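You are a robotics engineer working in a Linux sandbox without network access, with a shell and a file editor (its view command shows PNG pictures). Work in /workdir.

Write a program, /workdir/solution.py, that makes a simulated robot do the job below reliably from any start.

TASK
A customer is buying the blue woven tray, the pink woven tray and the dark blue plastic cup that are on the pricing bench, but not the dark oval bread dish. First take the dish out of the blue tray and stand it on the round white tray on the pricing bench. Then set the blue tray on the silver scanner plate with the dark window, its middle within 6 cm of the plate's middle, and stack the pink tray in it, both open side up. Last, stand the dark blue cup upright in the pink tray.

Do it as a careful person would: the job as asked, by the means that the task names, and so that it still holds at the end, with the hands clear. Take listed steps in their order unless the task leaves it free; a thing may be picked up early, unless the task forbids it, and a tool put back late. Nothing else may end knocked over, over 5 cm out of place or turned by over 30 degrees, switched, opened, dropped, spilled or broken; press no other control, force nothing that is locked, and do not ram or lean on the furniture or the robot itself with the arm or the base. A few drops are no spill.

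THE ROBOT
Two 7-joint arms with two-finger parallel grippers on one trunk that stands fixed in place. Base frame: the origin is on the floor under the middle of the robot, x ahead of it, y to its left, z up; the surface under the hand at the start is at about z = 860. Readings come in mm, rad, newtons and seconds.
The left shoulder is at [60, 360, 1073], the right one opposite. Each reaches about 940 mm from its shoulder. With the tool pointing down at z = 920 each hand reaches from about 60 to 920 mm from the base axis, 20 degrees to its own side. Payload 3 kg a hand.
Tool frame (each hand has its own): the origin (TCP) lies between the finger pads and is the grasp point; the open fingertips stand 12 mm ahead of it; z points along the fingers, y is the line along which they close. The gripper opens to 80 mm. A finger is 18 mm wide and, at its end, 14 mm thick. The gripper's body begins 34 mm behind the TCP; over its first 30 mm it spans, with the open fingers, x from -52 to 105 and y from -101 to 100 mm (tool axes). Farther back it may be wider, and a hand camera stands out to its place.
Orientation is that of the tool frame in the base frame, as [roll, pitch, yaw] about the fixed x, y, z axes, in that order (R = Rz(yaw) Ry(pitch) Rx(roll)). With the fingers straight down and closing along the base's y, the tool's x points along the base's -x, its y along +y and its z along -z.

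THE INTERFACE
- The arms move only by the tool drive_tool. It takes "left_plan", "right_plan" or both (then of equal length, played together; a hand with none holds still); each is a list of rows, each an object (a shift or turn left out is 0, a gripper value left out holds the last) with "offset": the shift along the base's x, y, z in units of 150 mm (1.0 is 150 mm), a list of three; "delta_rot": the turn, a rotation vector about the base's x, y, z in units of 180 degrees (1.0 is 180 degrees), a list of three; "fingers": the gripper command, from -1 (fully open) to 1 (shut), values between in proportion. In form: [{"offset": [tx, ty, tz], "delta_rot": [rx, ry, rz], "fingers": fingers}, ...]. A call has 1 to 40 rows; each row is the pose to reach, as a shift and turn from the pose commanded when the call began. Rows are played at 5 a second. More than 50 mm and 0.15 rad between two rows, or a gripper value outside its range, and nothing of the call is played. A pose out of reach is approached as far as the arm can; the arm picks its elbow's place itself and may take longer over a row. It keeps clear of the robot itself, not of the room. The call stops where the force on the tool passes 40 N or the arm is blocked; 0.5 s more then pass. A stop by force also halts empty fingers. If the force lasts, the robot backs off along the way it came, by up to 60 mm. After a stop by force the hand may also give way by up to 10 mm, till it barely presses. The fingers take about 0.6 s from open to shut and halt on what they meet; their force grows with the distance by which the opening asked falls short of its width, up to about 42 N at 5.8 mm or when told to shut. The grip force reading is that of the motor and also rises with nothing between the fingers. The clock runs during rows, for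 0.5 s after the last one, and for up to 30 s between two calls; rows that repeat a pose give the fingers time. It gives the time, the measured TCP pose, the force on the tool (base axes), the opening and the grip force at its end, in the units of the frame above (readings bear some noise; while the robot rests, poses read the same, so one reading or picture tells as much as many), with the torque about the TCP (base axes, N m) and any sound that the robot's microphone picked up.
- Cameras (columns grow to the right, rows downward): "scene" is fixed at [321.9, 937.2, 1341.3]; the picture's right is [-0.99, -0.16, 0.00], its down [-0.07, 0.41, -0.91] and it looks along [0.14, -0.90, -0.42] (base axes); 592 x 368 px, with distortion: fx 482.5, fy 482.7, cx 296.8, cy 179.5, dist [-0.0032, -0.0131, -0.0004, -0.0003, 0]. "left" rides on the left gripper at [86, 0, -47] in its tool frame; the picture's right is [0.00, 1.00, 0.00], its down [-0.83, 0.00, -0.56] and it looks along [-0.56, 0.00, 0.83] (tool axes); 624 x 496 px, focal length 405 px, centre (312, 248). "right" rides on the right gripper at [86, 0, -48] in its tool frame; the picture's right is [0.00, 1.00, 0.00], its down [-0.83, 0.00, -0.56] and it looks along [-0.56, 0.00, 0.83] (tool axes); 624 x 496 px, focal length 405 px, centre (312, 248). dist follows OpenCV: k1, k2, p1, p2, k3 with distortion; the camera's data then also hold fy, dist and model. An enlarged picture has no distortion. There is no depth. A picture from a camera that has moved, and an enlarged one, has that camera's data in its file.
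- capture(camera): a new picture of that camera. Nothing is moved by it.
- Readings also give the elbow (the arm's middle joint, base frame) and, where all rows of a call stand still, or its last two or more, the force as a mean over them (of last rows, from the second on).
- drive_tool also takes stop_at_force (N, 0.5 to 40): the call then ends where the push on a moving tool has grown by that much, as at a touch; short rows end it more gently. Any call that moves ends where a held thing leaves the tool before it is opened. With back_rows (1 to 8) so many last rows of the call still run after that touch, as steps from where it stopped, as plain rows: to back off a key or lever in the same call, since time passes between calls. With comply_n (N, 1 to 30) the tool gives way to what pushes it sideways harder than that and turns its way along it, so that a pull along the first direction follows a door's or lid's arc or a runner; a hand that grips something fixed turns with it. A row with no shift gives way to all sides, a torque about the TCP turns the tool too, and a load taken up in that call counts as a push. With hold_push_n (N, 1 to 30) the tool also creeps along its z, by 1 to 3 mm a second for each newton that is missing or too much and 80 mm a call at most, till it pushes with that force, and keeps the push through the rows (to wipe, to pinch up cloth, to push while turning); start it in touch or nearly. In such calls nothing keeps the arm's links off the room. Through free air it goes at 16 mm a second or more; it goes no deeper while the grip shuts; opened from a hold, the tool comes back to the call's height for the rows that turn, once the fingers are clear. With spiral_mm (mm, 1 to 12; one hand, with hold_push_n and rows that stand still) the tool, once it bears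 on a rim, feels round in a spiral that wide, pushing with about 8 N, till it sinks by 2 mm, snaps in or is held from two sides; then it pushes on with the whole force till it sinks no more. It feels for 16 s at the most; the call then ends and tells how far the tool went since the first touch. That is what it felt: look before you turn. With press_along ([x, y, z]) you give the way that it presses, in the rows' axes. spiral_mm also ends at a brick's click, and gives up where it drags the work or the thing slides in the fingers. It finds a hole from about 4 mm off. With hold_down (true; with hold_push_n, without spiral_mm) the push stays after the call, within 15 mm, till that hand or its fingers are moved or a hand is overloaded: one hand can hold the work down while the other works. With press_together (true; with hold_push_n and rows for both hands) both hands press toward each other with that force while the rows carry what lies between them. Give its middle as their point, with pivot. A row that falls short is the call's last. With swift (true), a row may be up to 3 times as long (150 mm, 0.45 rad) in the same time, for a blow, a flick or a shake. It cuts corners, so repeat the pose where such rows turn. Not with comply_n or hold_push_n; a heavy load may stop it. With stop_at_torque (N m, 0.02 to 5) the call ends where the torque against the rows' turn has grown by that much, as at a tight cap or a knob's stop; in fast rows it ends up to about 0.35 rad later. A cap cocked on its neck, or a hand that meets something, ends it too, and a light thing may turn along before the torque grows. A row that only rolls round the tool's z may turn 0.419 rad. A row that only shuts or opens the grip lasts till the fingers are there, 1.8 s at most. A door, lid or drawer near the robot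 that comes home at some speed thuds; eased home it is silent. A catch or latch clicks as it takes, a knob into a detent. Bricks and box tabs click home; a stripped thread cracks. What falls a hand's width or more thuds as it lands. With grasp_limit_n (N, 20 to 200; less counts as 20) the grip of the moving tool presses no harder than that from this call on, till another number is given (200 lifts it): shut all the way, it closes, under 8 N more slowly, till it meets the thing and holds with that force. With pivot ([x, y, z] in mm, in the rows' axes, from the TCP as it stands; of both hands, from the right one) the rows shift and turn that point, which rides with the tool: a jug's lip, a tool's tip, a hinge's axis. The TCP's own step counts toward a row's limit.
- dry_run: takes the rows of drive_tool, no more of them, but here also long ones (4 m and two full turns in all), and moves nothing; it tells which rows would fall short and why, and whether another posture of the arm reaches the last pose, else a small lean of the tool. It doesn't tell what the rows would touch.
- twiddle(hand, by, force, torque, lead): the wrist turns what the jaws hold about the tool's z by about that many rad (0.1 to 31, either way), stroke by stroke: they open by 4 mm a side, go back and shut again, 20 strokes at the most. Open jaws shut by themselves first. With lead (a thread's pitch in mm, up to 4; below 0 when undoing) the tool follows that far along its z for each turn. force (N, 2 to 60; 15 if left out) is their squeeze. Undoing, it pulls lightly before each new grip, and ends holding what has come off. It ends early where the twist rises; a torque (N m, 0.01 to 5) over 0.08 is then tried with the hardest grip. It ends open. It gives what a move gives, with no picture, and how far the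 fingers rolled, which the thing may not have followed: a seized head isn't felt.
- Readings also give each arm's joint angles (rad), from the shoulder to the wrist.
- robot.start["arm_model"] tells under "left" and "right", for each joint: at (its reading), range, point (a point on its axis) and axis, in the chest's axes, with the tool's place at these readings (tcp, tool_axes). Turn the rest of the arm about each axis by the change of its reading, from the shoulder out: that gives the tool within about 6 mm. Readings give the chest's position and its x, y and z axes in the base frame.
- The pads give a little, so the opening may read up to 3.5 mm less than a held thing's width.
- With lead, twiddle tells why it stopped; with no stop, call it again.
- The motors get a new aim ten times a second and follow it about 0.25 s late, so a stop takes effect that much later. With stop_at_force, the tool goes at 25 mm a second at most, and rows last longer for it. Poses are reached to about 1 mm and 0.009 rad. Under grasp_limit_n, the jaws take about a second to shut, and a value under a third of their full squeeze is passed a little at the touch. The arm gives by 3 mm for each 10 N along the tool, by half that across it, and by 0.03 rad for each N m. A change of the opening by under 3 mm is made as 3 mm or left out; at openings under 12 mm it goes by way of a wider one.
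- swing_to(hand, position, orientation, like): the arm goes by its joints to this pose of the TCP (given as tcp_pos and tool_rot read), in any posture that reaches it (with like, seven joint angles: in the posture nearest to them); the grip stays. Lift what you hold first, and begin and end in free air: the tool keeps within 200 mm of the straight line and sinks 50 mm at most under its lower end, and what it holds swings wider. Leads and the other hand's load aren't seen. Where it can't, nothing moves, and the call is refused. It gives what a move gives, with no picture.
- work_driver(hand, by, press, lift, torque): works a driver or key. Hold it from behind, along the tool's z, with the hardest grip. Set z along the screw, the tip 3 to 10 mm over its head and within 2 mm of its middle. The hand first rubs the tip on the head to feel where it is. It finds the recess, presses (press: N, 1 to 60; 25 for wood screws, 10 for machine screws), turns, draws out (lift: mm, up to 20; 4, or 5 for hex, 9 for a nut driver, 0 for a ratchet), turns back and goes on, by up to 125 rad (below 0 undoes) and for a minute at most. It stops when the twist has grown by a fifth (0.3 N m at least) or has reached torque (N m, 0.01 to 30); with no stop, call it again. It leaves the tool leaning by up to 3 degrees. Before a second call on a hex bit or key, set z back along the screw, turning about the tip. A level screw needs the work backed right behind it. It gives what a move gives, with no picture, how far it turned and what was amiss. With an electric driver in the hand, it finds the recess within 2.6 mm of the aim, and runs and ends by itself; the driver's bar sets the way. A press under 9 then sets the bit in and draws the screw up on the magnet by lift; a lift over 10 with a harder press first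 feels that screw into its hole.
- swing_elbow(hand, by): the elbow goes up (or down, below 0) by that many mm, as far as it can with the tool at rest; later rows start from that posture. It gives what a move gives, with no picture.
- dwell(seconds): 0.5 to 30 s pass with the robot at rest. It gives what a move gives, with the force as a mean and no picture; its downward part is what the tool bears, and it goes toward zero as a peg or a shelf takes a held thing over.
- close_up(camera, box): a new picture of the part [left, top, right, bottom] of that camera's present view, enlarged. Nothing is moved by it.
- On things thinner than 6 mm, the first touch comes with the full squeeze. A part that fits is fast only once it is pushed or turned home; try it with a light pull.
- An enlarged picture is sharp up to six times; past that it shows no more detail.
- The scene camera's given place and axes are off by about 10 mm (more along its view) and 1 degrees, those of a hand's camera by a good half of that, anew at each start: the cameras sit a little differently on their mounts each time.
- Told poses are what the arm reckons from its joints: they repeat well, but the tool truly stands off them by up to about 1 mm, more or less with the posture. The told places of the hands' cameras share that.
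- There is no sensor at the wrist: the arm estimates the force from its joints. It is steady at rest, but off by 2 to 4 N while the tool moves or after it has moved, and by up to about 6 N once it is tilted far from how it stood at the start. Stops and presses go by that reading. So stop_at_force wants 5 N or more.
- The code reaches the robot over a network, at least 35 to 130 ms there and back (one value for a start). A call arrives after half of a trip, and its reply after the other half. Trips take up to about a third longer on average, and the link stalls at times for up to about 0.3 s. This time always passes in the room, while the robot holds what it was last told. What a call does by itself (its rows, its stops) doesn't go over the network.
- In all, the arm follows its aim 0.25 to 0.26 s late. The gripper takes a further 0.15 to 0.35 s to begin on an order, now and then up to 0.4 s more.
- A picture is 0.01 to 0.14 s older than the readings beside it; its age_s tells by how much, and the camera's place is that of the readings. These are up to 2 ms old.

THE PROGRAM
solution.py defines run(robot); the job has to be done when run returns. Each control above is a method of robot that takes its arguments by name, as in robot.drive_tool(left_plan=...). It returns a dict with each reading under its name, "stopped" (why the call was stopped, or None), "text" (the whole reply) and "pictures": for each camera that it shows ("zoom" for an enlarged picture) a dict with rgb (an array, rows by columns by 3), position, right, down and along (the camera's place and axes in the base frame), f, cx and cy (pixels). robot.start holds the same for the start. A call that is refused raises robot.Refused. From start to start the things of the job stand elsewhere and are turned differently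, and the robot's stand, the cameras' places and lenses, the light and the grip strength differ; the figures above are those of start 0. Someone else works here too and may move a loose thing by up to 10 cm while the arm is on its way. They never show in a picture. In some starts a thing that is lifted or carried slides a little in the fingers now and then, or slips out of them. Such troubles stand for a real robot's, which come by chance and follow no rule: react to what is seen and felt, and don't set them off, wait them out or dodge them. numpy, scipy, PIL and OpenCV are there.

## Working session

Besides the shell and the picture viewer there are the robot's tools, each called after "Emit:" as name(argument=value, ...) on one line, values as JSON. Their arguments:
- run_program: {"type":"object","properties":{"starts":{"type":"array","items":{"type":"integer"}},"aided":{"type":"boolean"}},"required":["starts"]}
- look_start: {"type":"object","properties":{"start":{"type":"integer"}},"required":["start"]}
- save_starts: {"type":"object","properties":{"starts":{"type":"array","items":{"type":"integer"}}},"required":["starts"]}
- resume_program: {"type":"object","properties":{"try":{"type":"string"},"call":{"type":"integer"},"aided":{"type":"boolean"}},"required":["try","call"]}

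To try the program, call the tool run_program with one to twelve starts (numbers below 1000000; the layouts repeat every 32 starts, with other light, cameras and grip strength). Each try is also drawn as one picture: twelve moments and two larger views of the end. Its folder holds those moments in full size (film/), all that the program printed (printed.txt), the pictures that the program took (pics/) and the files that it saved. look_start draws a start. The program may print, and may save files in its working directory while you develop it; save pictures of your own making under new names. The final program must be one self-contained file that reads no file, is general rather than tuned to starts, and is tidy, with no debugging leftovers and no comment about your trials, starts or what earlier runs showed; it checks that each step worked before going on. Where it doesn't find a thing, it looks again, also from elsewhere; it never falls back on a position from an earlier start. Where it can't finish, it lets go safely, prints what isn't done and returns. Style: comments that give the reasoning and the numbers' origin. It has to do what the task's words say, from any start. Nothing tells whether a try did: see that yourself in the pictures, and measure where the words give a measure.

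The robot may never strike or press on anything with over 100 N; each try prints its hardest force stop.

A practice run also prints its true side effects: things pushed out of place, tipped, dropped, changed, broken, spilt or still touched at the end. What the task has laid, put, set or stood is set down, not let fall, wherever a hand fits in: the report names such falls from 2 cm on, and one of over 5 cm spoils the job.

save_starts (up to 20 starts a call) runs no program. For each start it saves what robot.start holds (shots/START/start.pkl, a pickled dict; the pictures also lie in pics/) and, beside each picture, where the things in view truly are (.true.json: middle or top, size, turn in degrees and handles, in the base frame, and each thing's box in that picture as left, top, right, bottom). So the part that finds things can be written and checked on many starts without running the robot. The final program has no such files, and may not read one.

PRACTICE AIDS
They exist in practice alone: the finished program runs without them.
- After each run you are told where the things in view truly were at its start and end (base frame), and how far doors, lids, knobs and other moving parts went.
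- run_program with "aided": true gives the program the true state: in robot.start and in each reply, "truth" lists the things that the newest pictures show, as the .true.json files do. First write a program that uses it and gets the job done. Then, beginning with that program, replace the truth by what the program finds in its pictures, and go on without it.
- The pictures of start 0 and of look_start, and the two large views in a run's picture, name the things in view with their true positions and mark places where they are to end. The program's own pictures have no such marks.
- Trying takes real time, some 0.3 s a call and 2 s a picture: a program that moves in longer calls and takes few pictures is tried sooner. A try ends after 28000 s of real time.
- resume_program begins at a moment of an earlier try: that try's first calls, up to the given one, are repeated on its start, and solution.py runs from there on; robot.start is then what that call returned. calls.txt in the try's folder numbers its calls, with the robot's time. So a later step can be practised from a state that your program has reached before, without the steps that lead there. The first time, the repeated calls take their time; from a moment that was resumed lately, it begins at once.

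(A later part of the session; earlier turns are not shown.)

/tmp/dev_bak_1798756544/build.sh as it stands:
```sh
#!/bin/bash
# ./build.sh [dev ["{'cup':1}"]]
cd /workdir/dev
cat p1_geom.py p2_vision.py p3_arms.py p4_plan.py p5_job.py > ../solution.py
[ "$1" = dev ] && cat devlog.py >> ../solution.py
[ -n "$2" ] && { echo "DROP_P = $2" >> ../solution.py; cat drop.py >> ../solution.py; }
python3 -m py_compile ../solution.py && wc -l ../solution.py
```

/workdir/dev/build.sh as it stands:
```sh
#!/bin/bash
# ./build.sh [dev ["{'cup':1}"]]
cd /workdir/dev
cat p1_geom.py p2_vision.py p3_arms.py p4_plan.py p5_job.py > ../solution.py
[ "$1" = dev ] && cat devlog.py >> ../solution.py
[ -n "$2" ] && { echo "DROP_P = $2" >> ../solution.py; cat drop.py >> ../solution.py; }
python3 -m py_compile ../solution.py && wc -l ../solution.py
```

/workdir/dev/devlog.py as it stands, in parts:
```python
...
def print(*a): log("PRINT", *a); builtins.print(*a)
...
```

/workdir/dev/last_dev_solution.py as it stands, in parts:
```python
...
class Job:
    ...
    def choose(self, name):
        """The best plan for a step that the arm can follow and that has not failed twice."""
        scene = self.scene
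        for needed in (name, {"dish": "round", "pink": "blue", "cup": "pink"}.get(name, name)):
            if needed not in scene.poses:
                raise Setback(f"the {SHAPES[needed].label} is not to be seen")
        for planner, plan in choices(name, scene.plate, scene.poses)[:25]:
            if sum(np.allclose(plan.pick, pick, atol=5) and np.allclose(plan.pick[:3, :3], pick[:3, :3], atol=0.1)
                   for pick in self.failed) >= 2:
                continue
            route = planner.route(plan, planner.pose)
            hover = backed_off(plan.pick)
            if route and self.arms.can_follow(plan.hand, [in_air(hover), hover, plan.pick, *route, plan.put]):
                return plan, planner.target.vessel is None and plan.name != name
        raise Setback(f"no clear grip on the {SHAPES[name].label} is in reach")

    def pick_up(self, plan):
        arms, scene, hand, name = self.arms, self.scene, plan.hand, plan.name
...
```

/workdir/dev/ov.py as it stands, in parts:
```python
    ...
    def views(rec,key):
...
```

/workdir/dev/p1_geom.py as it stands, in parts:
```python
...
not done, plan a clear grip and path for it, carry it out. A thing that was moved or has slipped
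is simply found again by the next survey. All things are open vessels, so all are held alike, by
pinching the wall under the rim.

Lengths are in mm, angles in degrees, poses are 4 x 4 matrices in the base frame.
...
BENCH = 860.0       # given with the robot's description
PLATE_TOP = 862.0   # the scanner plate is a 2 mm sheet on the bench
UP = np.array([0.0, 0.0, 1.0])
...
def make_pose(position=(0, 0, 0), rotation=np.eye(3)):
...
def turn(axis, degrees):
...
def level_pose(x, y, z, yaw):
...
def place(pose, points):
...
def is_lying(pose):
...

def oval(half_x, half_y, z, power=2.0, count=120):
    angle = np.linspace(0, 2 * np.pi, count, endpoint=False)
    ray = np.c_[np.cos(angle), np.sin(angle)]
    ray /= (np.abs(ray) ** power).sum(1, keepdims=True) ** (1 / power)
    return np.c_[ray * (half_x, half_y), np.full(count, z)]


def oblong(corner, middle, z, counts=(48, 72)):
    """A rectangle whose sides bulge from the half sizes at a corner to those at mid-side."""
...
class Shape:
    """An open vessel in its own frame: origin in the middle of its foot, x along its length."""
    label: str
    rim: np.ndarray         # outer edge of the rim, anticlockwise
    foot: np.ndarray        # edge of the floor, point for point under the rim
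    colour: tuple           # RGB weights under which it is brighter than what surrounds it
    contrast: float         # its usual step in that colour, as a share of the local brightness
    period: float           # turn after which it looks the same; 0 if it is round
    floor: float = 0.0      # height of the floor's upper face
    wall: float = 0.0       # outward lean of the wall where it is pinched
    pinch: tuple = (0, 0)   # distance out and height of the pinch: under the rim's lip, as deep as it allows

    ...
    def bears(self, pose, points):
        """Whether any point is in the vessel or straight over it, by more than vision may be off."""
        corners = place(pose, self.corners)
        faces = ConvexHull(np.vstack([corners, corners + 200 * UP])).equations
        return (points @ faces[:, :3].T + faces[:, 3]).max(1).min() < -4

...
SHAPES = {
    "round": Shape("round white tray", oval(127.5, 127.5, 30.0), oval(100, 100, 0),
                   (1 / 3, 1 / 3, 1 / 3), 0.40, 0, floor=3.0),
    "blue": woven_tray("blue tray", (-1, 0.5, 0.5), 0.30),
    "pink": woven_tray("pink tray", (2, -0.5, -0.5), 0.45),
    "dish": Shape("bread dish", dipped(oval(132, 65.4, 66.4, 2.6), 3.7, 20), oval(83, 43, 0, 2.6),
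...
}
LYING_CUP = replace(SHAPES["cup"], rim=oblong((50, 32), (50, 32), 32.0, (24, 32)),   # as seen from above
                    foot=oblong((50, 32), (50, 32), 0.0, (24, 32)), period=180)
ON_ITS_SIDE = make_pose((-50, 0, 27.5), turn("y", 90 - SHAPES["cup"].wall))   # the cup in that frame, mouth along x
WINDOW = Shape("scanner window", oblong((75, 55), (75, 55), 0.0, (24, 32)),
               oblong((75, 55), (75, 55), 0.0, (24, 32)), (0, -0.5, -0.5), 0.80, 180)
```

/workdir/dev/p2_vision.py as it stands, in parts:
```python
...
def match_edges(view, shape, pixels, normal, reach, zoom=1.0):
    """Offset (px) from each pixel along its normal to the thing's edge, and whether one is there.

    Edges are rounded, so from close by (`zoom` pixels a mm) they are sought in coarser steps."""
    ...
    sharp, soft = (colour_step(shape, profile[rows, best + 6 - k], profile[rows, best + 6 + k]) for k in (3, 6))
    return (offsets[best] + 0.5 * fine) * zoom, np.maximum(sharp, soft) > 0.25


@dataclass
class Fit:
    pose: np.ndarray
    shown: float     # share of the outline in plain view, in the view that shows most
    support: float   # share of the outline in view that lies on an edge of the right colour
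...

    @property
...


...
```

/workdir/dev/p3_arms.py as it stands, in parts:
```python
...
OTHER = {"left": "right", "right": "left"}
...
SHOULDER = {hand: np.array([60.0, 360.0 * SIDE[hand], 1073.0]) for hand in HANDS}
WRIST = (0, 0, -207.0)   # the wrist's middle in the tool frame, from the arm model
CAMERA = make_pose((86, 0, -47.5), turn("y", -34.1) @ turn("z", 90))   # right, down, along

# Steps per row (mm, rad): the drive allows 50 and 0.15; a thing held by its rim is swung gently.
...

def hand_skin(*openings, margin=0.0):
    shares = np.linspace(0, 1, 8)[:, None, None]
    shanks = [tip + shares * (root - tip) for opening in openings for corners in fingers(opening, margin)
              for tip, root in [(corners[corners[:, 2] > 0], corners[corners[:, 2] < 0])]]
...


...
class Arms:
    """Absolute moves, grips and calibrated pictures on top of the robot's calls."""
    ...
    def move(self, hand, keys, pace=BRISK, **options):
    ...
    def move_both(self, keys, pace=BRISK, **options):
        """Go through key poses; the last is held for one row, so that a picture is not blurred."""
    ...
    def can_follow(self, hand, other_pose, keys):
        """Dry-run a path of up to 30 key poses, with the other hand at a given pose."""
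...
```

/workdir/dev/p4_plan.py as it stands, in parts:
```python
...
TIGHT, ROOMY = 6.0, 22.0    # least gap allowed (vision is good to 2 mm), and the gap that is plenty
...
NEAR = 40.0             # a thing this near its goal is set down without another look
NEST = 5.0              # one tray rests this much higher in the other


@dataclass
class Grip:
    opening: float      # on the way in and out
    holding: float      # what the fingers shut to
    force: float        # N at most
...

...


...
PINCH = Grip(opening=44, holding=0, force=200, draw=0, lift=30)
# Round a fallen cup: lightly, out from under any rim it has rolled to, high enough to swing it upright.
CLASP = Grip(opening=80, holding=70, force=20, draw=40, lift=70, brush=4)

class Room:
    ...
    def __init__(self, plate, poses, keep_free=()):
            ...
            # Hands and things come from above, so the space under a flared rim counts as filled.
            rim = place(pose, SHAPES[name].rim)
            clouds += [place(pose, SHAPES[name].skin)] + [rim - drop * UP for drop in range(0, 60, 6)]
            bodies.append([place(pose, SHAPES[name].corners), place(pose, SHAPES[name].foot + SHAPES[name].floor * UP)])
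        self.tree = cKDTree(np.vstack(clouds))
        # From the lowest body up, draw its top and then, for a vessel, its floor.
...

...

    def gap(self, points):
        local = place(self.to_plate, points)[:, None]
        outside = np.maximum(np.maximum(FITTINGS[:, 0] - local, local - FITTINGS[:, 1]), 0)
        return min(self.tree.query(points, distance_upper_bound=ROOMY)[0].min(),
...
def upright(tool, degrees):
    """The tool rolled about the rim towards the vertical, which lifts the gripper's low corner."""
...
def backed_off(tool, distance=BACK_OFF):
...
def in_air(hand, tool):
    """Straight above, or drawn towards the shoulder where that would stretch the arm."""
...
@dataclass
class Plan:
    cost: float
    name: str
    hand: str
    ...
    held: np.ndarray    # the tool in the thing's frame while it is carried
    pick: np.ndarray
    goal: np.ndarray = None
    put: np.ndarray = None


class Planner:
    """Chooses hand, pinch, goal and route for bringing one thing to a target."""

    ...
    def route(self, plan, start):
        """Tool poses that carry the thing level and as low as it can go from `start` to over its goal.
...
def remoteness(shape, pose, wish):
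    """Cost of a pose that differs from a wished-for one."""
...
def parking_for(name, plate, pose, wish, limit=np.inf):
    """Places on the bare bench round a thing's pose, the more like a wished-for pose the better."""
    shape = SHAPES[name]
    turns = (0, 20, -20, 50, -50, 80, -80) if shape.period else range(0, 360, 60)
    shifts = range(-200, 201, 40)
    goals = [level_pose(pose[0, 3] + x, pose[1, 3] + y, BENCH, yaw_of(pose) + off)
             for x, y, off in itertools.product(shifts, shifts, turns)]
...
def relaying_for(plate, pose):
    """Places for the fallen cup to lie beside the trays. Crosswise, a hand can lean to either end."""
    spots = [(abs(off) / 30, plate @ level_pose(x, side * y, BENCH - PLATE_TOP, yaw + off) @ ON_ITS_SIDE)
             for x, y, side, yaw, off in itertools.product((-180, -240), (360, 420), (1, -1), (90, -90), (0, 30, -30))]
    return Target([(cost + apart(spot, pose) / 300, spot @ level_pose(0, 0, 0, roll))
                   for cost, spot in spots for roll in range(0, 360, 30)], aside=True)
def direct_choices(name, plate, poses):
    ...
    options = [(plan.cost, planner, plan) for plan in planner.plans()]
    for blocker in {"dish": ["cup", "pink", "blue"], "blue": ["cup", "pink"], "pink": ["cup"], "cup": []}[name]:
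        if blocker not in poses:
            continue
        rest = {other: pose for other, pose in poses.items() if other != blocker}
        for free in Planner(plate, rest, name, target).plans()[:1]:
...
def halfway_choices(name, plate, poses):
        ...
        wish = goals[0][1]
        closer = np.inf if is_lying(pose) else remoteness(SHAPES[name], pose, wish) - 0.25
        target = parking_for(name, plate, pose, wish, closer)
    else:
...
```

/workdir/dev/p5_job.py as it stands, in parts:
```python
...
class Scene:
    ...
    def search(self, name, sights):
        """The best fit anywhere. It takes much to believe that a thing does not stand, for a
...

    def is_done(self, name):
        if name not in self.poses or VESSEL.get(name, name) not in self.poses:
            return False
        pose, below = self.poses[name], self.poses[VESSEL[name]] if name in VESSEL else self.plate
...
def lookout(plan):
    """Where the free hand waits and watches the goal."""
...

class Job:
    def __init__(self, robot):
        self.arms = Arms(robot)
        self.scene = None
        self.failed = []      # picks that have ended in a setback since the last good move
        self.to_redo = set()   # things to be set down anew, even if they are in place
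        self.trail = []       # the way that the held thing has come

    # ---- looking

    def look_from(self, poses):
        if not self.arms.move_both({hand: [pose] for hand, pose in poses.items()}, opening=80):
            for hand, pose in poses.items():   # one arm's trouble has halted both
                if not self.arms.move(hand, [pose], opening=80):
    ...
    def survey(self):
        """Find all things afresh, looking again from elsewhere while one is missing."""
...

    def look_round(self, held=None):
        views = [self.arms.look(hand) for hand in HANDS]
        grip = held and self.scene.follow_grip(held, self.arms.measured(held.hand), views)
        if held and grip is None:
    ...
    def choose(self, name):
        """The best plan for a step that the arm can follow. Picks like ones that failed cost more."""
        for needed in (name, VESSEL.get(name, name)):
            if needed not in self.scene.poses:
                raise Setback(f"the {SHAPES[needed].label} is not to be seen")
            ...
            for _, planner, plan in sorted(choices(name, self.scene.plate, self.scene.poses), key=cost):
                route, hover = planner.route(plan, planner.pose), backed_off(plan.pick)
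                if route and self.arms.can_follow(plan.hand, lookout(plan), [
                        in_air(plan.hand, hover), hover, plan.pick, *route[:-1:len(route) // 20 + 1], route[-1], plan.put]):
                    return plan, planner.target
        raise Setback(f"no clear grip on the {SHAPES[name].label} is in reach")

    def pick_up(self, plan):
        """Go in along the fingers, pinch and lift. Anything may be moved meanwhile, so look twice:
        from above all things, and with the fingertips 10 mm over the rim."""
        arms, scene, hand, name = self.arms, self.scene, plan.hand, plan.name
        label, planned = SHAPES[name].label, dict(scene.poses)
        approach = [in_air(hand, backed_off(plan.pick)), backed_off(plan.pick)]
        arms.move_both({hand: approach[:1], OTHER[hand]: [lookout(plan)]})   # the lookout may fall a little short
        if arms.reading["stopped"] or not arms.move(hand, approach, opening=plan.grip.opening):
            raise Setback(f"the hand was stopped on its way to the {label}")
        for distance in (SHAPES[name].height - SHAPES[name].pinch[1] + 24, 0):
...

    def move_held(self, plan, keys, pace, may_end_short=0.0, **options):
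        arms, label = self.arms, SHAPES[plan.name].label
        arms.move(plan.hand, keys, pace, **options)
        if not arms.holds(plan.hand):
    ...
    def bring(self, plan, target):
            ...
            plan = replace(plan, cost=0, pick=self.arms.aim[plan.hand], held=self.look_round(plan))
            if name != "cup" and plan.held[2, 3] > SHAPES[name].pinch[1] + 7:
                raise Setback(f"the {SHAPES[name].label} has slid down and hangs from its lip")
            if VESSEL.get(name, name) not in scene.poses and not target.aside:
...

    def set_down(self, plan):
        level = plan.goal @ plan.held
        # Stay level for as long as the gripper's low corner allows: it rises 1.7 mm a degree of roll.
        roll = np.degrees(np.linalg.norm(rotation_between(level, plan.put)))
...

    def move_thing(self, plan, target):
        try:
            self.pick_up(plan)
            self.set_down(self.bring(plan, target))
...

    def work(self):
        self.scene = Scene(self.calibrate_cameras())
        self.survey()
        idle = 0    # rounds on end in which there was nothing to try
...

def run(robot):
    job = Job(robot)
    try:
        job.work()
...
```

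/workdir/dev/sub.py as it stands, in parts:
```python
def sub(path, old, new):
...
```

Emit:
resume_program(try="025_start130", call=145, aided=true)

```text
start 130: the program ran to its end; ended at 241 s after 29 calls; force stops 0; side effects: none; picture: runs/027_start130/film.png
truly, at the start (base frame, mm): bread dish middle [550.0, -410.0, 898.0], turned 0.0 degrees; round tray middle [400.0, -100.0, 876.0], turned -90.0 degrees; woven tray middle [550.0, -410.0, 891.0], turned -90.0 degrees; scanner plate top [710.0, -100.0, 862.0], turned -90.0 degrees; woven tray middle [537.0, 293.0, 891.0], turned -2.0 degrees; plastic cup middle [306.0, 238.0, 910.0], turned 132.0 degrees; new tray top [537.0, 293.0, 864.0], turned -2.0 degrees; barcode scanner trigger middle [956.0, 75.0, 985.0], turned to -0.0 degrees (shut 0.0, open 12.0); promotion sticker middle [592.0, -595.0, 861.0], turned -94.0 degrees; barcode scanner middle [990.0, 75.0, 956.0], turned -90.0 degrees; backing card middle [590.0, -630.0, 860.0], turned -94.0 degrees; print key middle [863.0, -428.0, 949.0], slid to -0.0 (shut 0.0, open 3.0); promotion sticker middle [588.0, -665.0, 861.0], turned -94.0 degrees; lid middle [1005.0, 250.0, 1027.0], turned -80.0 degrees
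truly, at the end (base frame, mm): bread dish middle [384.0, -98.0, 897.0], turned 90.0 degrees; round tray middle [400.0, -100.0, 876.0], turned -90.0 degrees; woven tray middle [725.0, -114.0, 893.0], turned -165.0 degrees; scanner plate top [710.0, -100.0, 862.0], turned -90.0 degrees; woven tray middle [725.0, -114.0, 898.0], turned -165.0 degrees; plastic cup middle [725.0, -115.0, 921.0], turned 113.0 degrees; new tray top [725.0, -114.0, 871.0], turned -165.0 degrees
truly, parts that move: barcode scanner trigger turns from 0 (shut) to 12 (open) degrees: -0 at the start, -0 to -0 on the way, -0 at the end; print key slides from 0 (shut) to 3 (open) mm: -0 at the start, -0 to -0 on the way, -0 at the end; price checker switch turns from -12 (shut) to 12 (open) degrees: 12 at the start, 12 to 12 on the way, 12 at the end; printer lid turns from 0 (shut) to 95 (open) degrees: -0 at the start, -0 to -0 on the way, -0 at the end; clear key slides from 0 (shut) to 3 (open) mm: -0 at the start, -0 to -0 on the way, -0 at the end; top label chest drawer slides from 0 (shut) to 655 (open) mm: 0 at the start, 0 to 0 on the way, 0 at the end; second label chest drawer slides from 0 (shut) to 655 (open) mm: 0 at the start, 0 to 0 on the way, 0 at the end
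All done.
```

```bash
cd /workdir/dev; python resume.py 024_start221 142
```

```text
1525 ../solution.py
```

Emit:
resume_program(try="024_start221", call=142, aided=true)

```text
start 221: the program ran to its end; ended at 251 s after 29 calls; force stops 0; side effects: none; picture: runs/028_start221/film.png
truly, at the start (base frame, mm): bread dish middle [500.0, -460.0, 898.0], turned 0.0 degrees; round tray middle [384.0, -128.0, 876.0], turned 167.0 degrees; woven tray middle [500.0, -460.0, 891.0], turned -90.0 degrees; scanner plate top [660.0, -150.0, 862.0], turned -90.0 degrees; woven tray middle [501.0, 251.0, 891.0], turned 179.0 degrees; plastic cup middle [295.0, 335.0, 910.0], turned 65.0 degrees; new tray top [501.0, 251.0, 864.0], turned 179.0 degrees; lid middle [955.0, 200.0, 1027.0], turned -80.0 degrees; barcode scanner trigger middle [906.0, 25.0, 985.0], turned to -0.0 degrees (shut 0.0, open 12.0); barcode scanner middle [940.0, 25.0, 956.0], turned -90.0 degrees; glass storage jar middle [955.0, 200.0, 942.0], turned -80.0 degrees; print key middle [813.0, -478.0, 949.0], slid to -0.0 (shut 0.0, open 3.0); backing card middle [540.0, -680.0, 860.0], turned -94.0 degrees
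truly, at the end (base frame, mm): bread dish middle [362.0, -127.0, 897.0], turned 90.0 degrees; round tray middle [384.0, -128.0, 876.0], turned 167.0 degrees; woven tray middle [671.0, -166.0, 894.0], turned -165.0 degrees; scanner plate top [660.0, -150.0, 862.0], turned -90.0 degrees; woven tray middle [671.0, -166.0, 899.0], turned 15.0 degrees; plastic cup middle [682.0, -213.0, 922.0], turned 114.0 degrees; new tray top [670.0, -166.0, 872.0], turned 15.0 degrees
truly, parts that move: barcode scanner trigger turns from 0 (shut) to 12 (open) degrees: -0 at the start, -0 to -0 on the way, -0 at the end; print key slides from 0 (shut) to 3 (open) mm: -0 at the start, -0 to -0 on the way, -0 at the end; price checker switch turns from -12 (shut) to 12 (open) degrees: 12 at the start, 12 to 12 on the way, 12 at the end; clear key slides from 0 (shut) to 3 (open) mm: -0 at the start, -0 to -0 on the way, -0 at the end; printer lid turns from 0 (shut) to 95 (open) degrees: -0 at the start, -0 to -0 on the way, -0 at the end
All done.
```

```bash
cd /workdir/runs; for d in 027* 028*; do echo == $d; grep -v "^    true $" $d/out.txt | sed 's/round.*| cup/cup/' | cut -c1-200; done
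```

```text
== 027_start130
 see#3 cup 605,3,893 y21 t49 [1.00 1.00]
    true dish 384,-98,863 y90 t0 | cup 605,2,862 y141 t49
PLAN cup right c1.5 pick (585.5 22.7 957.9 y134.5 t176.3) goal (723.8 -113.6 871.0 y-14.8 t0.0) put (725.6 -118.9 961.2 y109.1 t135.0) 
  #5 t211.3 r n11 [582.3, 26.3, 1119.9] F [0.5, 0.1, 1.1] op 79.7 0.0 
  #6 t212.9 r n5 [582.6, 26.3, 1027.6] F [0.6, -1.1, 1.2] op 79.7 0.2 
 see#8 cup 606,2,891 y21 t49 [1.00 1.00]
  #9 t214.8 r n2 [584.1, 24.6, 1005.5] F [0.0, -0.1, 1.7] op 79.7 0.0 
 see#11 cup 606,2,891 y20 t49 [1.00 0.98]
  #12 t218.0 r n3 [586.0, 22.3, 956.4] F [0.6, 0.7, 0.8] op 79.7 0.1 
  #13 t219.8 r n3 [586.0, 22.3, 956.4] F [0.5, 0.6, 0.9] op 72.2 18.3 
  #14 t222.6 r n11 [583.9, 24.2, 1066.0] F [0.3, 0.7, 0.2] op 72.0 19.3 
 grip cup d [ 0.4 -0.4  0.5] [0.3 0.  0.2] centre [ 604.3    4.1 1034.4] y20.7 t48.9 sup 1.00
 see#16 round 399,-98,860 y-0 t0 [0.57 1.00] | pink 725,-114,867 y-75 t0 [0.57 1.00] | dish 383,-97,863 y90 t0 [1.00 0.78]
    true cup 603,4,971 y141 t49
  #17 t227.2 r n17 [668.4, -61.0, 1005.2] F [1.3, 1.8, 1.2] op 72.0 18.8 
  #18 t228.8 r n5 [714.2, -107.1, 1005.6] F [1.8, 1.0, 1.0] op 72.0 18.6 
  #19 t229.8 r n2 [726.1, -119.2, 1005.5] F [0.3, 0.7, 0.4] op 72.0 18.8 
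 grip cup d [-0.9 -0.1 -0.4] [-0.4 -0.1 -0.4] centre [ 724.  -113.7  963.5] y-15.1 t1.0 sup 1.00
 see#21 round 400,-99,860 y-0 t0 [0.80 0.97] | pink 725,-114,867 y-75 t0 [0.77 1.00] | dish 384,-98,863 y90 t0 [1.00 0.73]
    true cup 724,-115,913 y113 t0
  #22 t231.9 r n4 [726.0, -119.5, 977.9] F [2.1, 1.0, 1.7] op 72.0 18.6 
 final goal (725.1 -113.6 871.0 y-14.7 t0.0) put (726.6 -119.4 960.7 y109.5 t135.1)
  #23 t233.5 r n4 [726.1, -119.1, 963.1] F [1.4, 0.9, 5.9] op 72.0 18.6 
  #24 t235.5 r n3 [726.0, -119.1, 963.2] F [1.5, 0.7, 1.7] op 80.0 0.0 
  #25 t236.8 r n4 [742.4, -166.0, 1010.0] F [1.1, 0.1, 1.5] op 80.0 0.0 
  #26 t238.4 r n4 [742.7, -165.7, 1120.7] F [2.2, 0.5, 2.1] op 80.0 0.0 
 see#29 cup 725,-114,871 y-15 t0 [0.57 0.97]
    true cup 725,-115,871 y113 t0
PRINT All done.
cpu 7.090473498
== 028_start221
 see#3 cup 720,-60,901 y25 t88 [0.51 1.00]
    true dish 362,-127,863 y90 t0 | cup 719,-59,848 y-162 t86
PLAN cup right c6.1 pick (733.3 -96.1 910.4 y-57.8 t149.4) goal (681.0 -208.9 871.0 y-14.9 t0.0) put (679.7 -201.3 957.6 y-80.6 t105.0) 
  #5 t216.1 r n18 [712.1, -124.1, 1119.6] F [1.2, 0.3, 0.3] op 79.9 0.0 
  #6 t218.0 r n6 [712.3, -124.7, 970.4] F [0.8, 0.0, 1.2] op 79.9 0.1 
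 see#8 cup 719,-60,902 y24 t88 [1.00 1.00]
  #9 t219.8 r n2 [715.8, -115.8, 954.7] F [1.6, -1.5, 0.0] op 79.9 0.2 
 see#11 cup 718,-60,901 y24 t87 [1.00 1.00]
  #12 t222.9 r n3 [731.6, -96.7, 912.1] F [3.1, 0.3, 2.4] op 79.9 0.1 
  #13 t224.8 r n3 [731.4, -96.0, 911.7] F [0.0, 0.1, 1.0] op 72.2 17.9 
  #14 t227.6 r n11 [718.2, -111.5, 1016.5] F [0.0, 0.0, -0.7] op 72.2 18.2 
 grip cup d [0.6 0.  0.6] [-0.1  0.5 -0.6] centre [ 705.7  -74.4 1008.9] y23.6 t87.9 sup 1.00
 see#16 round 383,-128,860 y0 t0 [0.61 1.00] | pink 669,-167,867 y-75 t0 [0.66 0.95] | dish 360,-130,863 y90 t0 [1.00 0.88]
    true tray 671,-166,866 y105 t0 | cup 706,-75,953 y-163 t85
  #17 t234.5 r n28 [682.4, -76.7, 1002.2] F [1.3, 1.9, 0.1] op 72.2 18.8 
  #18 t236.1 r n5 [681.3, -149.0, 1001.9] F [1.3, 2.6, 0.4] op 72.2 17.8 
  #19 t237.5 r n4 [680.0, -203.0, 1002.6] F [1.4, 2.6, -1.6] op 72.2 18.2 
 grip cup d [-0.7 -0.5 -0.2] [ 0.2 -0.7  0.6] centre [ 680.4 -211.   964.1] y-14.9 t1.0 sup 1.00
 see#21 round 383,-128,860 y0 t0 [0.44 1.00] | pink 668,-168,867 y-74 t0 [0.38 0.96] | dish 360,-129,863 y90 t0 [0.52 0.92]
    true cup 681,-211,912 y113 t3
  #22 t239.3 r n3 [679.1, -204.1, 984.3] F [1.3, 1.3, -1.2] op 72.2 18.5 
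 final goal (679.8 -211.5 871.0 y-14.4 t0.0) put (679.0 -204.1 957.4 y-80.0 t105.2)
  #23 t241.4 r n5 [680.2, -205.1, 960.7] F [0.0, -1.2, 6.7] op 72.2 18.4 
  #24 t243.6 r n3 [680.1, -205.2, 960.7] F [0.6, 0.2, 0.3] op 79.9 0.0 
  #25 t245.0 r n4 [667.1, -137.3, 975.4] F [1.7, -0.6, -1.0] op 79.9 0.0 
  #26 t246.7 r n5 [667.8, -138.1, 1120.4] F [0.6, 0.9, 1.4] op 79.9 0.1 
 see#29 cup 682,-213,871 y-14 t0 [1.00 0.98]
    true cup 682,-213,871 y114 t0
PRINT All done.
cpu 5.2053236510000005
```

```bash
cd /workdir/runs; for d in $(ls -d 01[4-9]* 02[0-5]*); do [ -f $d/out.txt ] && awk -v d=$d '/^PLAN/{p=$2; if ($0 ~ /ASIDE/) p=p"*"} /^PRINT Setback/ && /no longer|met some/{sub("PRINT Setback: the ",""); printf "%s during %s: %s\n", d, p, $0}' $d/out.txt; done | awk '{k=$3" "$4" "$5" "$6; c[k]++; r[k]=r[k]" "$1} END {for (k in c) print c[k], k, substr(r[k],1,200)}' | sort -k2
```

```text
1 cup*: dark blue cup  025_start129
2 cup: bread dish is  024_start30 024_start30
13 cup: dark blue cup  014_start22 017_start28 017_start30 017_start31 018_start105 018_start107 020_start112 020_start115 020_start116 021_start211 024_start218 024_start30 025_start128
6 cup: pink tray is  017_start28 017_start28 017_start28 017_start28 017_start28 017_start28
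1 cup: round white tray  017_start31
1 dish*: blue tray is  018_start103
9 dish: blue tray is  018_start106 018_start106 018_start106 018_start106 018_start106 018_start106 018_start106 018_start106 018_start106
9 dish: bread dish is  017_start29 017_start31 018_start106 018_start106 018_start106 018_start106 018_start106 018_start106 018_start106
1 pink: blue tray is  018_start104
1 pink: bread dish is  017_start31
7 pink: pink tray is  018_start100 018_start104 018_start104 018_start104 018_start104 018_start104 018_start104
```

```bash
cd /workdir/dev; cat > t25.py <<'EOF'
# moves of things that the robot did not hold, from the logged truth
import pickle,glob,os,re,numpy as np
for d in sorted(glob.glob('/workdir/runs/0*')):
    run=os.path.basename(d)
    if int(run[:3])<11 or int(run[:3])>25 or not os.path.exists(d+'/out.txt'): continue
    plan=None; last={}; out=[]
    for line in open(d+'/out.txt'):
        if line.startswith('PLAN'): plan=line.split()[1]; held=False
        elif re.search(r' op [0-9]\.\d [1-4]\d',line): held=True
        elif line.startswith('    true'):
            for n,x,y,z in re.findall(r'(\w+) (-?\d+),(-?\d+),(\d+)',line):
                x,y,z=int(x),int(y),int(z)
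                if n=='cup' and x>900: continue
                if plan and not held and n in last and min(np.hypot(x-a,y-b) for a,b in last[n])>12 and (n!='tray' or len(last[n])>1): out.append('%s>%s(%d,%d)'%(plan,n,x,y))
                last.setdefault(n,[]).append((x,y))
    if out: print(run,*out[:6])
EOF
python t25.py
```

```text
011_start3 cup>cup(399,262)
013_start17 cup>cup(492,346)
013_start6 cup>cup(354,142)
014_start22 cup>cup(381,178)
017_start28 cup>cup(370,181)
017_start30 cup>cup(335,62)
017_start31 cup>cup(382,176)
018_start105 cup>cup(629,121)
018_start107 cup>cup(327,190)
020_start112 cup>cup(395,392) cup>cup(402,406)
020_start115 cup>cup(319,83) cup>cup(726,-83)
020_start116 cup>cup(358,104)
021_start211 cup>cup(380,154)
024_start218 cup>cup(430,495)
024_start30 cup>cup(343,106) cup>cup(366,100)
025_start120 cup>cup(579,-458) cup>cup(579,-485) cup>cup(804,-101)
025_start121 cup>cup(555,288) cup>cup(537,312) cup>cup(540,341) cup>cup(541,362) cup>cup(712,-32)
025_start122 cup>cup(755,-60)
025_start126 cup>cup(530,-510) cup>cup(536,-535) cup>cup(742,-152)
025_start127 cup>cup(582,-460) cup>cup(585,-485) cup>cup(804,-100)
025_start128 cup>cup(680,-38)
025_start129 cup>cup(481,-508) cup>cup(483,-535) cup>cup(704,-150)
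025_start131 cup>cup(581,261) cup>cup(586,287) cup>cup(744,-101)
```

```bash
cd /workdir/dev; ./build.sh; awk 'length>118 {print FILENAME":"FNR": "length": "$0}' p[1-5]_*.py; python - <<'EOF'
import re,ast
s=open('/workdir/solution.py').read(); t=ast.parse(s)
names=set()
for n in ast.walk(t):
    if isinstance(n,(ast.FunctionDef,ast.ClassDef)): names.add(n.name)
for n in t.body:
    if isinstance(n,ast.Assign):
        for x in ast.walk(n.targets[0]):
            if isinstance(x,ast.Name): names.add(x.id)
    if isinstance(n,(ast.Import,ast.ImportFrom)):
        for a in n.names: names.add(a.asname or a.name)
print([n for n in names if len(re.findall(r'\b%s\b'%n,s))<2])
print([n.name for n in ast.walk(t) if isinstance(n,(ast.FunctionDef,ast.ClassDef)) and not ast.get_docstring(n) and n.end_lineno-n.lineno>3])
EOF
grep -n -i "start\b\|trial\|run \|tried\|debug" ../solution.py | grep "#\|\"\"\"" 
```

```text
1451 ../solution.py
p4_plan.py:60: 120:             bodies.append([place(pose, SHAPES[name].corners), place(pose, SHAPES[name].foot + SHAPES[name].floor * UP)])
p4_plan.py:321: 119:              for x, y, side, yaw, off in itertools.product((-180, -240), (360, 420), (1, -1), (90, -90), (0, 30, -30))]
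p5_job.py:271: 124:                         in_air(plan.hand, hover), hover, plan.pick, *route[:-1:len(route) // 20 + 1], route[-1], plan.put]):
[]
['oval', 'Fit', 'hand_skin', 'Grip', 'Plan', 'Job', 'run', '__post_init__', '__init__', 'misses', '__init__', '__init__', 'gap', '__init__', 'is_done', '__init__', 'look_from', 'look_round', 'move_held', 'set_down', 'move_thing', 'work']
527:    """A quick test; the dry run has the last word. The arm is folded at 270 mm, straight at 805."""
532:    """Poses from the start through all key poses, no farther apart than the pace."""
622:        """Swing an arm that is in free air back to how it stood at the start."""
645:        """Dry-run a path of up to 30 key poses, with the other hand at a given pose."""
916:        """Tool poses that carry the thing level and as low as it can go from `start` to over its goal.
```

```bash
cd /workdir/dev; cat > ed2.py <<'EOF'
from sub import sub
# ---- p1
sub('p1_geom.py', '''is simply found again by the next survey. All things are open vessels, so all are held alike, by
pinching the wall under the rim.
''', '''is simply found again by the next survey. All things are open vessels, so all are held alike, by
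pinching the wall under the rim; only a cup that has fallen over is clasped round its body.
''')
sub('p1_geom.py', '''def oval(half_x, half_y, z, power=2.0, count=120):
''', '''def oval(half_x, half_y, z, power=2.0, count=120):
    """A superellipse at a height; the higher the power, the squarer it is."""
''')
sub('p1_geom.py', '''        """Whether any point is in the vessel or straight over it, by more than vision may be off."""''',
 '''        """Whether any point is in the vessel or straight over it, by twice what vision may be off."""''')
sub('p1_geom.py', '''LYING_CUP = replace(SHAPES["cup"], rim=oblong((50, 32), (50, 32), 32.0, (24, 32)),   # as seen from above
                    foot=oblong((50, 32), (50, 32), 0.0, (24, 32)), period=180)
ON_ITS_SIDE = make_pose((-50, 0, 27.5), turn("y", 90 - SHAPES["cup"].wall))   # the cup in that frame, mouth along x
''', '''# From above, a fallen cup is nearly a rectangle; in that one's frame its mouth points along x.
LYING_CUP = replace(SHAPES["cup"], rim=oblong((50, 32), (50, 32), 32.0, (24, 32)),
                    foot=oblong((50, 32), (50, 32), 0.0, (24, 32)), period=180)
ON_ITS_SIDE = make_pose((-50, 0, 27.5), turn("y", 90 - SHAPES["cup"].wall))
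''')
sub('p1_geom.py', '''    label: str
    rim:''', '''    label: str
    rim:''')
# ---- p2
sub('p2_vision.py', '''class Fit:
    pose: np.ndarray''', '''class Fit:
    """A thing's fitted pose and how well the pictures bear it out."""
    pose: np.ndarray''')
sub('p2_vision.py', '''    return (offsets[best] + 0.5 * fine) * zoom, np.maximum(sharp, soft) > 0.25''',
 '''    # A quarter of the usual step is what is left of an edge in deep shadow.
    return (offsets[best] + 0.5 * fine) * zoom, np.maximum(sharp, soft) > 0.25''')
# ---- p3
sub('p3_arms.py', '''def hand_skin(*openings, margin=0.0):
''', '''def hand_skin(*openings, margin=0.0):
    """Points on the hand in the tool frame, with the fingers at each of these openings."""
''')
sub('p3_arms.py', '''WRIST = (0, 0, -207.0)   # the wrist's middle in the tool frame, from the arm model
CAMERA = make_pose((86, 0, -47.5), turn("y", -34.1) @ turn("z", 90))   # right, down, along
''', '''WRIST = (0, 0, -207.0)   # the wrist's middle in the tool frame, from the arm model
CAMERA = make_pose((86, 0, -47.5), turn("y", -34.1) @ turn("z", 90))   # as described: right, down, along
''')
sub('p3_arms.py', '''    """Poses from the start through all key poses, no farther apart than the pace."""''', '''    """Poses from a first one through all key poses, no farther apart than the pace."""''')
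sub('p3_arms.py', '''        """Swing an arm that is in free air back to how it stood at the start."""''', '''        """Swing an arm that is in free air back to the posture that the job began with."""''')
# ---- p4
sub('p4_plan.py', '''class Grip:
    opening''', '''class Grip:
    """How the fingers take a thing."""
    opening''')
sub('p4_plan.py', '''# Round a fallen cup: lightly, out from under any rim it has rolled to, high enough to swing it upright.
''', '''# Round a fallen cup, which may lie against a wall: lightly, as it is thin, then out from under any
# rim, and high enough to swing it upright.
''')
sub('p4_plan.py', '''            rim = place(pose, SHAPES[name].rim)
            clouds += [place(pose, SHAPES[name].skin)] + [rim - drop * UP for drop in range(0, 60, 6)]
            bodies.append([place(pose, SHAPES[name].corners), place(pose, SHAPES[name].foot + SHAPES[name].floor * UP)])
''', '''            shape = SHAPES[name]
            clouds += [place(pose, shape.skin)] + [place(pose, shape.rim) - drop * UP for drop in range(0, 60, 6)]
            bodies.append([place(pose, shape.corners), place(pose, shape.foot + shape.floor * UP)])
''')
sub('p4_plan.py', '''    def gap(self, points):
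''', '''    def gap(self, points):
        """The least distance from the points to an obstacle, as far as it is under ROOMY."""
''')
sub('p4_plan.py', '''class Plan:
    cost: float''', '''class Plan:
    """One move of one thing."""
    cost: float''')
sub('p4_plan.py', '''    pick: np.ndarray
    goal: np.ndarray = None
    put: np.ndarray = None
''', '''    pick: np.ndarray    # the tool when it takes hold
    goal: np.ndarray = None   # the thing when it has been set down
    put: np.ndarray = None    # the tool when it lets go
''')
sub('p4_plan.py', '''    """Chooses hand, pinch, goal and route for bringing one thing to a target."""''',
'''    """Chooses hand, grip, goal and route for bringing one thing to a target.

    Costs have no unit: 1 is a mild drawback, such as a gap of 11 mm or a wrist 10 degrees off the wall."""''')
sub('p4_plan.py', '''    spots = [(abs(off) / 30, plate @ level_pose(x, side * y, BENCH - PLATE_TOP, yaw + off) @ ON_ITS_SIDE)
             for x, y, side, yaw, off in itertools.product((-180, -240), (360, 420), (1, -1), (90, -90), (0, 30, -30))]
''', '''    grid = itertools.product((-180, -240), (360, 420, -360, -420), (90, -90), (0, 30, -30))
    spots = [(abs(off) / 30, plate @ level_pose(x, y, BENCH - PLATE_TOP, yaw + off) @ ON_ITS_SIDE)
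             for x, y, yaw, off in grid]
''')
sub('p4_plan.py', '''    """Places for the fallen cup to lie beside the trays. Crosswise, a hand can lean to either end."""''',
'''    """Places for the fallen cup to lie, a hand's width clear of the trays and near the robot.

    When it lies crosswise there, a hand that leans to either end is in reach."""''')
sub('p4_plan.py', '''    for blocker in {"dish": ["cup", "pink", "blue"], "blue": ["cup", "pink"], "pink": ["cup"], "cup": []}[name]:
        if blocker not in poses:
            continue
''', '''    for blocker in filter(poses.__contains__, MAY_MAKE_WAY[name]):
''')
sub('p4_plan.py', '''NEST = 5.0              # one tray rests this much higher in the other
''', '''NEST = 5.0              # one tray rests this much higher in the other

# Only things whose own step is still to come may be put aside for a step.
MAY_MAKE_WAY = {"dish": ["cup", "pink", "blue"], "blue": ["cup", "pink"], "pink": ["cup"], "cup": []}
''')
sub('p4_plan.py', '''    for blocker in filter(poses.__contains__, MAY_MAKE_WAY[name]):
''', '''    for blocker in (other for other in MAY_MAKE_WAY[name] if other in poses):
''')
sub('p4_plan.py', '''        closer = np.inf if is_lying(pose) else remoteness(SHAPES[name], pose, wish) - 0.25
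''', '''        # A move has to gain at least 40 mm or 12 degrees, unless it sets the thing upright.
        closer = np.inf if is_lying(pose) else remoteness(SHAPES[name], pose, wish) - 0.25
''')
# ---- p5
sub('p5_job.py', '''    def is_done(self, name):
''', '''    def is_done(self, name):
        """Whether a thing stands level where the task wants it."""
''')
sub('p5_job.py', '''class Job:
    def __init__(self, robot):
        self.arms = Arms(robot)
        self.scene = None
        self.failed = []      # picks that have ended in a setback since the last good move
        self.to_redo = set()   # things to be set down anew, even if they are in place
        self.trail = []       # the way that the held thing has come
''', '''class Job:
    """Looks, plans and moves until all steps are seen to be done."""

    def __init__(self, robot):
        self.arms = Arms(robot)
        self.scene = None
        self.failed = []        # picks that have ended in a setback since the last good move
        self.to_redo = set()    # things to be set down anew, even if they are in place
        self.trail = []         # the way that the held thing has come
''')
sub('p5_job.py', '''    def look_from(self, poses):
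''', '''    def look_from(self, poses):
        """Take empty hands to these poses and return their views."""
''')
sub('p5_job.py', '''    def look_round(self, held=None):
''', '''    def look_round(self, held=None):
        """Update the scene from where the hands are; given the plan of a held thing, return its grip."""
''')
sub('p5_job.py', '''                route, hover = planner.route(plan, planner.pose), backed_off(plan.pick)
                if route and self.arms.can_follow(plan.hand, lookout(plan), [
                        in_air(plan.hand, hover), hover, plan.pick, *route[:-1:len(route) // 20 + 1], route[-1], plan.put]):
                    return plan, planner.target
''', '''                route = planner.route(plan, planner.pose)
                if not route:
                    continue
                keys = [*way_in(plan), plan.pick, *route[:-1:len(route) // 20 + 1], route[-1], plan.put]
                if self.arms.can_follow(plan.hand, lookout(plan), keys):
                    return plan, planner.target
''')
sub('p5_job.py', '''        approach = [in_air(hand, backed_off(plan.pick)), backed_off(plan.pick)]
        arms.move_both({hand: approach[:1], OTHER[hand]: [lookout(plan)]})   # the lookout may fall a little short
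        if arms.reading["stopped"] or not arms.move(hand, approach, opening=plan.grip.opening):
''', '''        arms.move_both({hand: way_in(plan)[:1], OTHER[hand]: [lookout(plan)]})   # the lookout may fall short
        if arms.reading["stopped"] or not arms.move(hand, way_in(plan), opening=plan.grip.opening):
''')
sub('p5_job.py', '''class Job:
''', '''def way_in(plan):
    """Over all things, then down to where the fingers point at the grip."""
    return [in_air(plan.hand, backed_off(plan.pick)), backed_off(plan.pick)]


class Job:
''')
sub('p5_job.py', '''        """Go in along the fingers, pinch and lift. Anything may be moved meanwhile, so look twice:
        from above all things, and with the fingertips 10 mm over the rim."""''', '''        """Go in along the fingers, grip and lift. Anything may be moved meanwhile, so look twice:
        on arrival, and with the fingertips (12 mm ahead of the TCP) as far again over the rim."""''')
sub('p5_job.py', '''    def move_held(self, plan, keys, pace, may_end_short=0.0, **options):
''', '''    def move_held(self, plan, keys, pace, may_end_short=0.0, **options):
        """Move a held thing, and make sure that it is still held and has arrived."""
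''')
sub('p5_job.py', '''    def set_down(self, plan):
''', '''    def set_down(self, plan):
        """Lower the held thing onto its goal and let go."""
''')
sub('p5_job.py', '''    def move_thing(self, plan, target):
''', '''    def move_thing(self, plan, target):
        """Carry out a plan. Whatever happens, the hand ends empty and above all things."""
''')
sub('p5_job.py', '''    def work(self):
''', '''    def work(self):
        """Take the first open step, survey, and so on, until none is left or nothing more helps."""
''')
sub('p5_job.py', '''def run(robot):
''', '''def run(robot):
    """Do the job, and tell what is left undone."""
''')
sub('p5_job.py', '''        """The best plan for a step that the arm can follow. Picks like ones that failed cost more."""''',
'''        """The best plan for a step that the arm can follow.

        A pick within 40 mm and 45 degrees of one that has failed costs more, so another is tried."""''')
sub('p5_job.py', '''            if name != "cup" and plan.held[2, 3] > SHAPES[name].pinch[1] + 7:
''', '''            # 7 mm further up the wall, the pads are on the lip of a tray or the dish.
            if name != "cup" and plan.held[2, 3] > SHAPES[name].pinch[1] + 7:
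''')
EOF
python ed2.py; ./build.sh; awk 'length>116 {print FILENAME":"FNR": "length": "$0}' p[1-5]_*.py; sed -n '1,120p' p5_job.py
```

```text
1486 ../solution.py
p5_job.py:348: 118:             target = replace(target, goals=[(0, plan.goal)]) if target.aside else target_for(name, scene.plate, poses)


# ---------------------------------------------------------------- keeping track of the things

AREA = (200, -750, 1000, 750)   # the part of the bench that the arms can work on
VESSEL = {"dish": "round", "pink": "blue", "cup": "pink"}   # what goes into what


def convincing(fit):
    """Shadows take up to 40 % of a true outline's edges; a false one seldom finds half."""
    return fit.shown > 0.3 and fit.support > (0.6 if fit.doubt else 0.5)


class Scene:
    """Where the things are, as last seen. What is not to be found has no pose."""

    def __init__(self, plate):
        self.plate = plate
        self.poses = {}

    def sights(self, name, views):
        """The views, masked for the things that reach higher than this one and so can hide it."""
        bodies = {other: place(pose, SHAPES[other].corners) for other, pose in self.poses.items()}
        top = bodies.pop(name)[:, 2].max() if name in bodies else BENCH + SHAPES[name].height
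        return [(view, view.mask([body for body in bodies.values() if body[:, 2].max() > top + 3]))
                for view in views]

    def ground(self, name, pose):
        """The height of a thing's foot if it stands at this place."""
        if name == "pink" and "blue" in self.poses and apart(pose, self.poses["blue"]) < 30:
            return self.poses["blue"][2, 3] + NEST
        for vessel in ("pink", "blue", "round") if name in ("dish", "cup") else ():
            if vessel in self.poses and apart(pose, self.poses[vessel]) < 120:
                return floor_pose(vessel, self.poses[vessel])[2, 3]
        return PLATE_TOP if apart(pose, self.plate) < 120 else BENCH

    def standing_at(self, name, pose):
        return level_pose(*pose[:2, 3], self.ground(name, pose), yaw_of(pose))

    def fit(self, name, sights, guess, freedom, doubt=0.0):
        """A fit that counts for nothing if it lies in the bench or takes the blue tray for the pink."""
        fit = fit_outline(sights, SHAPES[name], guess, freedom)
        if (place(fit.pose, SHAPES[name].corners)[:, 2].min() < BENCH - 7
                or name == "pink" and blueness(sights, fit.pose) > 0.35):
            return replace(fit, support=0.0, points=0)
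        return replace(fit, doubt=doubt)

    def check(self, name, sights, last):
        """Fit a thing where it was last, standing or leaning as it did then."""
        fits = [self.fit(name, sights, self.standing_at(name, last), STANDING)]
        if tilt_of(last) > 1:
            fits.append(self.fit(name, sights, last, RESTING, doubt=0.05))
        return max(fits, key=lambda fit: fit.merit)

    def search(self, name, sights):
        """The best fit anywhere. It takes much to believe that a thing does not stand, for a
        tilted outline can also follow the edge of the thing's shadow."""
        guesses = standing_guesses(sights, SHAPES[name], BENCH, AREA)
        fits = [self.fit(name, sights, self.standing_at(name, guess), STANDING, doubt=0.1) for guess in guesses]
        fits += [self.fit(name, sights, guess, ANY_POSE, doubt=0.25) for guess in guesses]
        best = max(fits, key=lambda fit: fit.support * (fit.shown > 0.3))
        if tilt_of(best.pose) > 2:   # from above, a steep lean looks much like a slight one
            fits += [self.fit(name, sights, SHAPES[name].tipped(best.pose, more), ANY_POSE, doubt=0.25)
                     for more in (5, 10, 15)]
        if name == "cup":   # it may lie on its side, or lean in a tray's corner
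            tips = [np.r_[0, 0, 0, np.radians(45) * direction(yaw)] for yaw in range(0, 360, 45)]
            fits += [self.fit(name, sights, nudged(guess, tip, SHAPES[name].middle(guess)), ANY_POSE, doubt=0.2)
                     for guess in guesses for tip in tips]
            spots = [self.standing_at(name, guess) for guess in standing_guesses(sights, LYING_CUP, BENCH, AREA)]
            fits += [self.fit(name, sights, spot @ level_pose(0, 0, 0, yaw) @ ON_ITS_SIDE, FALLEN, doubt=0.1)
                     for spot in spots for yaw in (0, 180)]
        return max(fits, key=lambda fit: fit.merit * convincing(fit) + fit.shown / 10)

    def update(self, views, held=None):
        """Bring the poses up to date, the tallest things first. Returns the names of those
        that are neither seen nor hidden at their last place."""
        doubtful, stacked = set(), self.is_done("pink")
        for name in ("cup", "dish", "pink", "blue", "round"):
            if name == held:
                continue
            sights, last = self.sights(name, views), self.poses.get(name)
            fit = None if last is None else self.check(name, sights, last)
            if fit and fit.shown < 0.2 and not (name == "blue" and stacked and not self.is_done("pink")):
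                continue   # out of sight: no news
            if not fit or fit.support < 0.8:
                other = self.search(name, sights)
                if convincing(other) and not (fit and fit.merit > other.merit):
                    fit = other
            if fit and convincing(fit):
                self.poses[name] = fit.pose if last is None else turned_like(fit.pose, last, SHAPES[name].period)
            elif name == "blue" and stacked and "pink" in self.poses:
                # Not to be seen, so it is still under the pink tray, wherever that was pushed.
                self.poses[name] = self.standing_at(name, self.poses["pink"])
            elif not fit or fit.shown > 0.3:
                doubtful.add(name)
                if fit and fit.support < 0.4:
                    del self.poses[name]
        return doubtful

    def shift_from(self, name, pose):
        """How far any part of a thing now is from where it was at that pose."""
        if name not in self.poses:
            return np.inf
        corners = SHAPES[name].corners
        return np.linalg.norm(place(pose, corners) - place(self.poses[name], corners), axis=1).max()

    def follow_grip(self, plan, tool, views):
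        """The tool's pose in the held thing's frame, or None if the thing is not seen in the fingers.

        Things sag and swing (rad) in the pinch and slide down (mm); mostly a little, at times far."""
        sights, pinch = self.sights(plan.name, views), tool[:3, 3]
        expected = tool @ np.linalg.inv(plan.held)
        for sags, swings, slides in (((0, 0.07, -0.07), (0, 0.07, -0.07), (0,)),
                                     ((0, 0.2, -0.2), np.linspace(-0.7, 0.7, 9), (0, 12, 24))):
            guesses = [nudged(expected, np.r_[0, 0, -slide, sag * tool[:3, 0] + swing * tool[:3, 1]], pinch)
                       for sag, swing, slide in itertools.product(sags, swings, slides)]
            fits = [fit_outline(sights, SHAPES[plan.name], guess, IN_GRIP, pivot=pinch) for guess in guesses]
            best = max(fits, key=lambda fit: fit.points * (1.15 if fit is fits[0] else 1))
            if best.support > 0.7:
                break
```

```bash
cd /workdir/dev; ./build.sh; md5sum ../solution.py; grep -c "truth\|pickle\|open(" ../solution.py; grep -n "open(" ../solution.py; tail -15 ../solution.py
```

```text
1486 ../solution.py
c2e8fb5a73c6d36b305f017c95aeaf83  ../solution.py
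4
243:def is_open(mask, pixels):
282:    shown &= is_open(mask, pixels)
381:        steps += list(colour_step(SHAPES["blue"], *view.sample(pixels))[is_open(mask, pixels).all(0)])
398:        hidden = ~is_open(mask, pixels)
                self.to_redo.add("dish" if name == "blue" else "blue")
            self.survey()


def run(robot):
    """Do the job, and tell what is left undone."""
    job = Job(robot)
    try:
        job.work()
    except (Setback, robot.Refused) as reason:
        print(f"Stopped: {reason}.")
    for name in job.to_do():
        print(f"Not done: {STEPS[name]}.")
    if not job.to_do():
        print("All done.")
```

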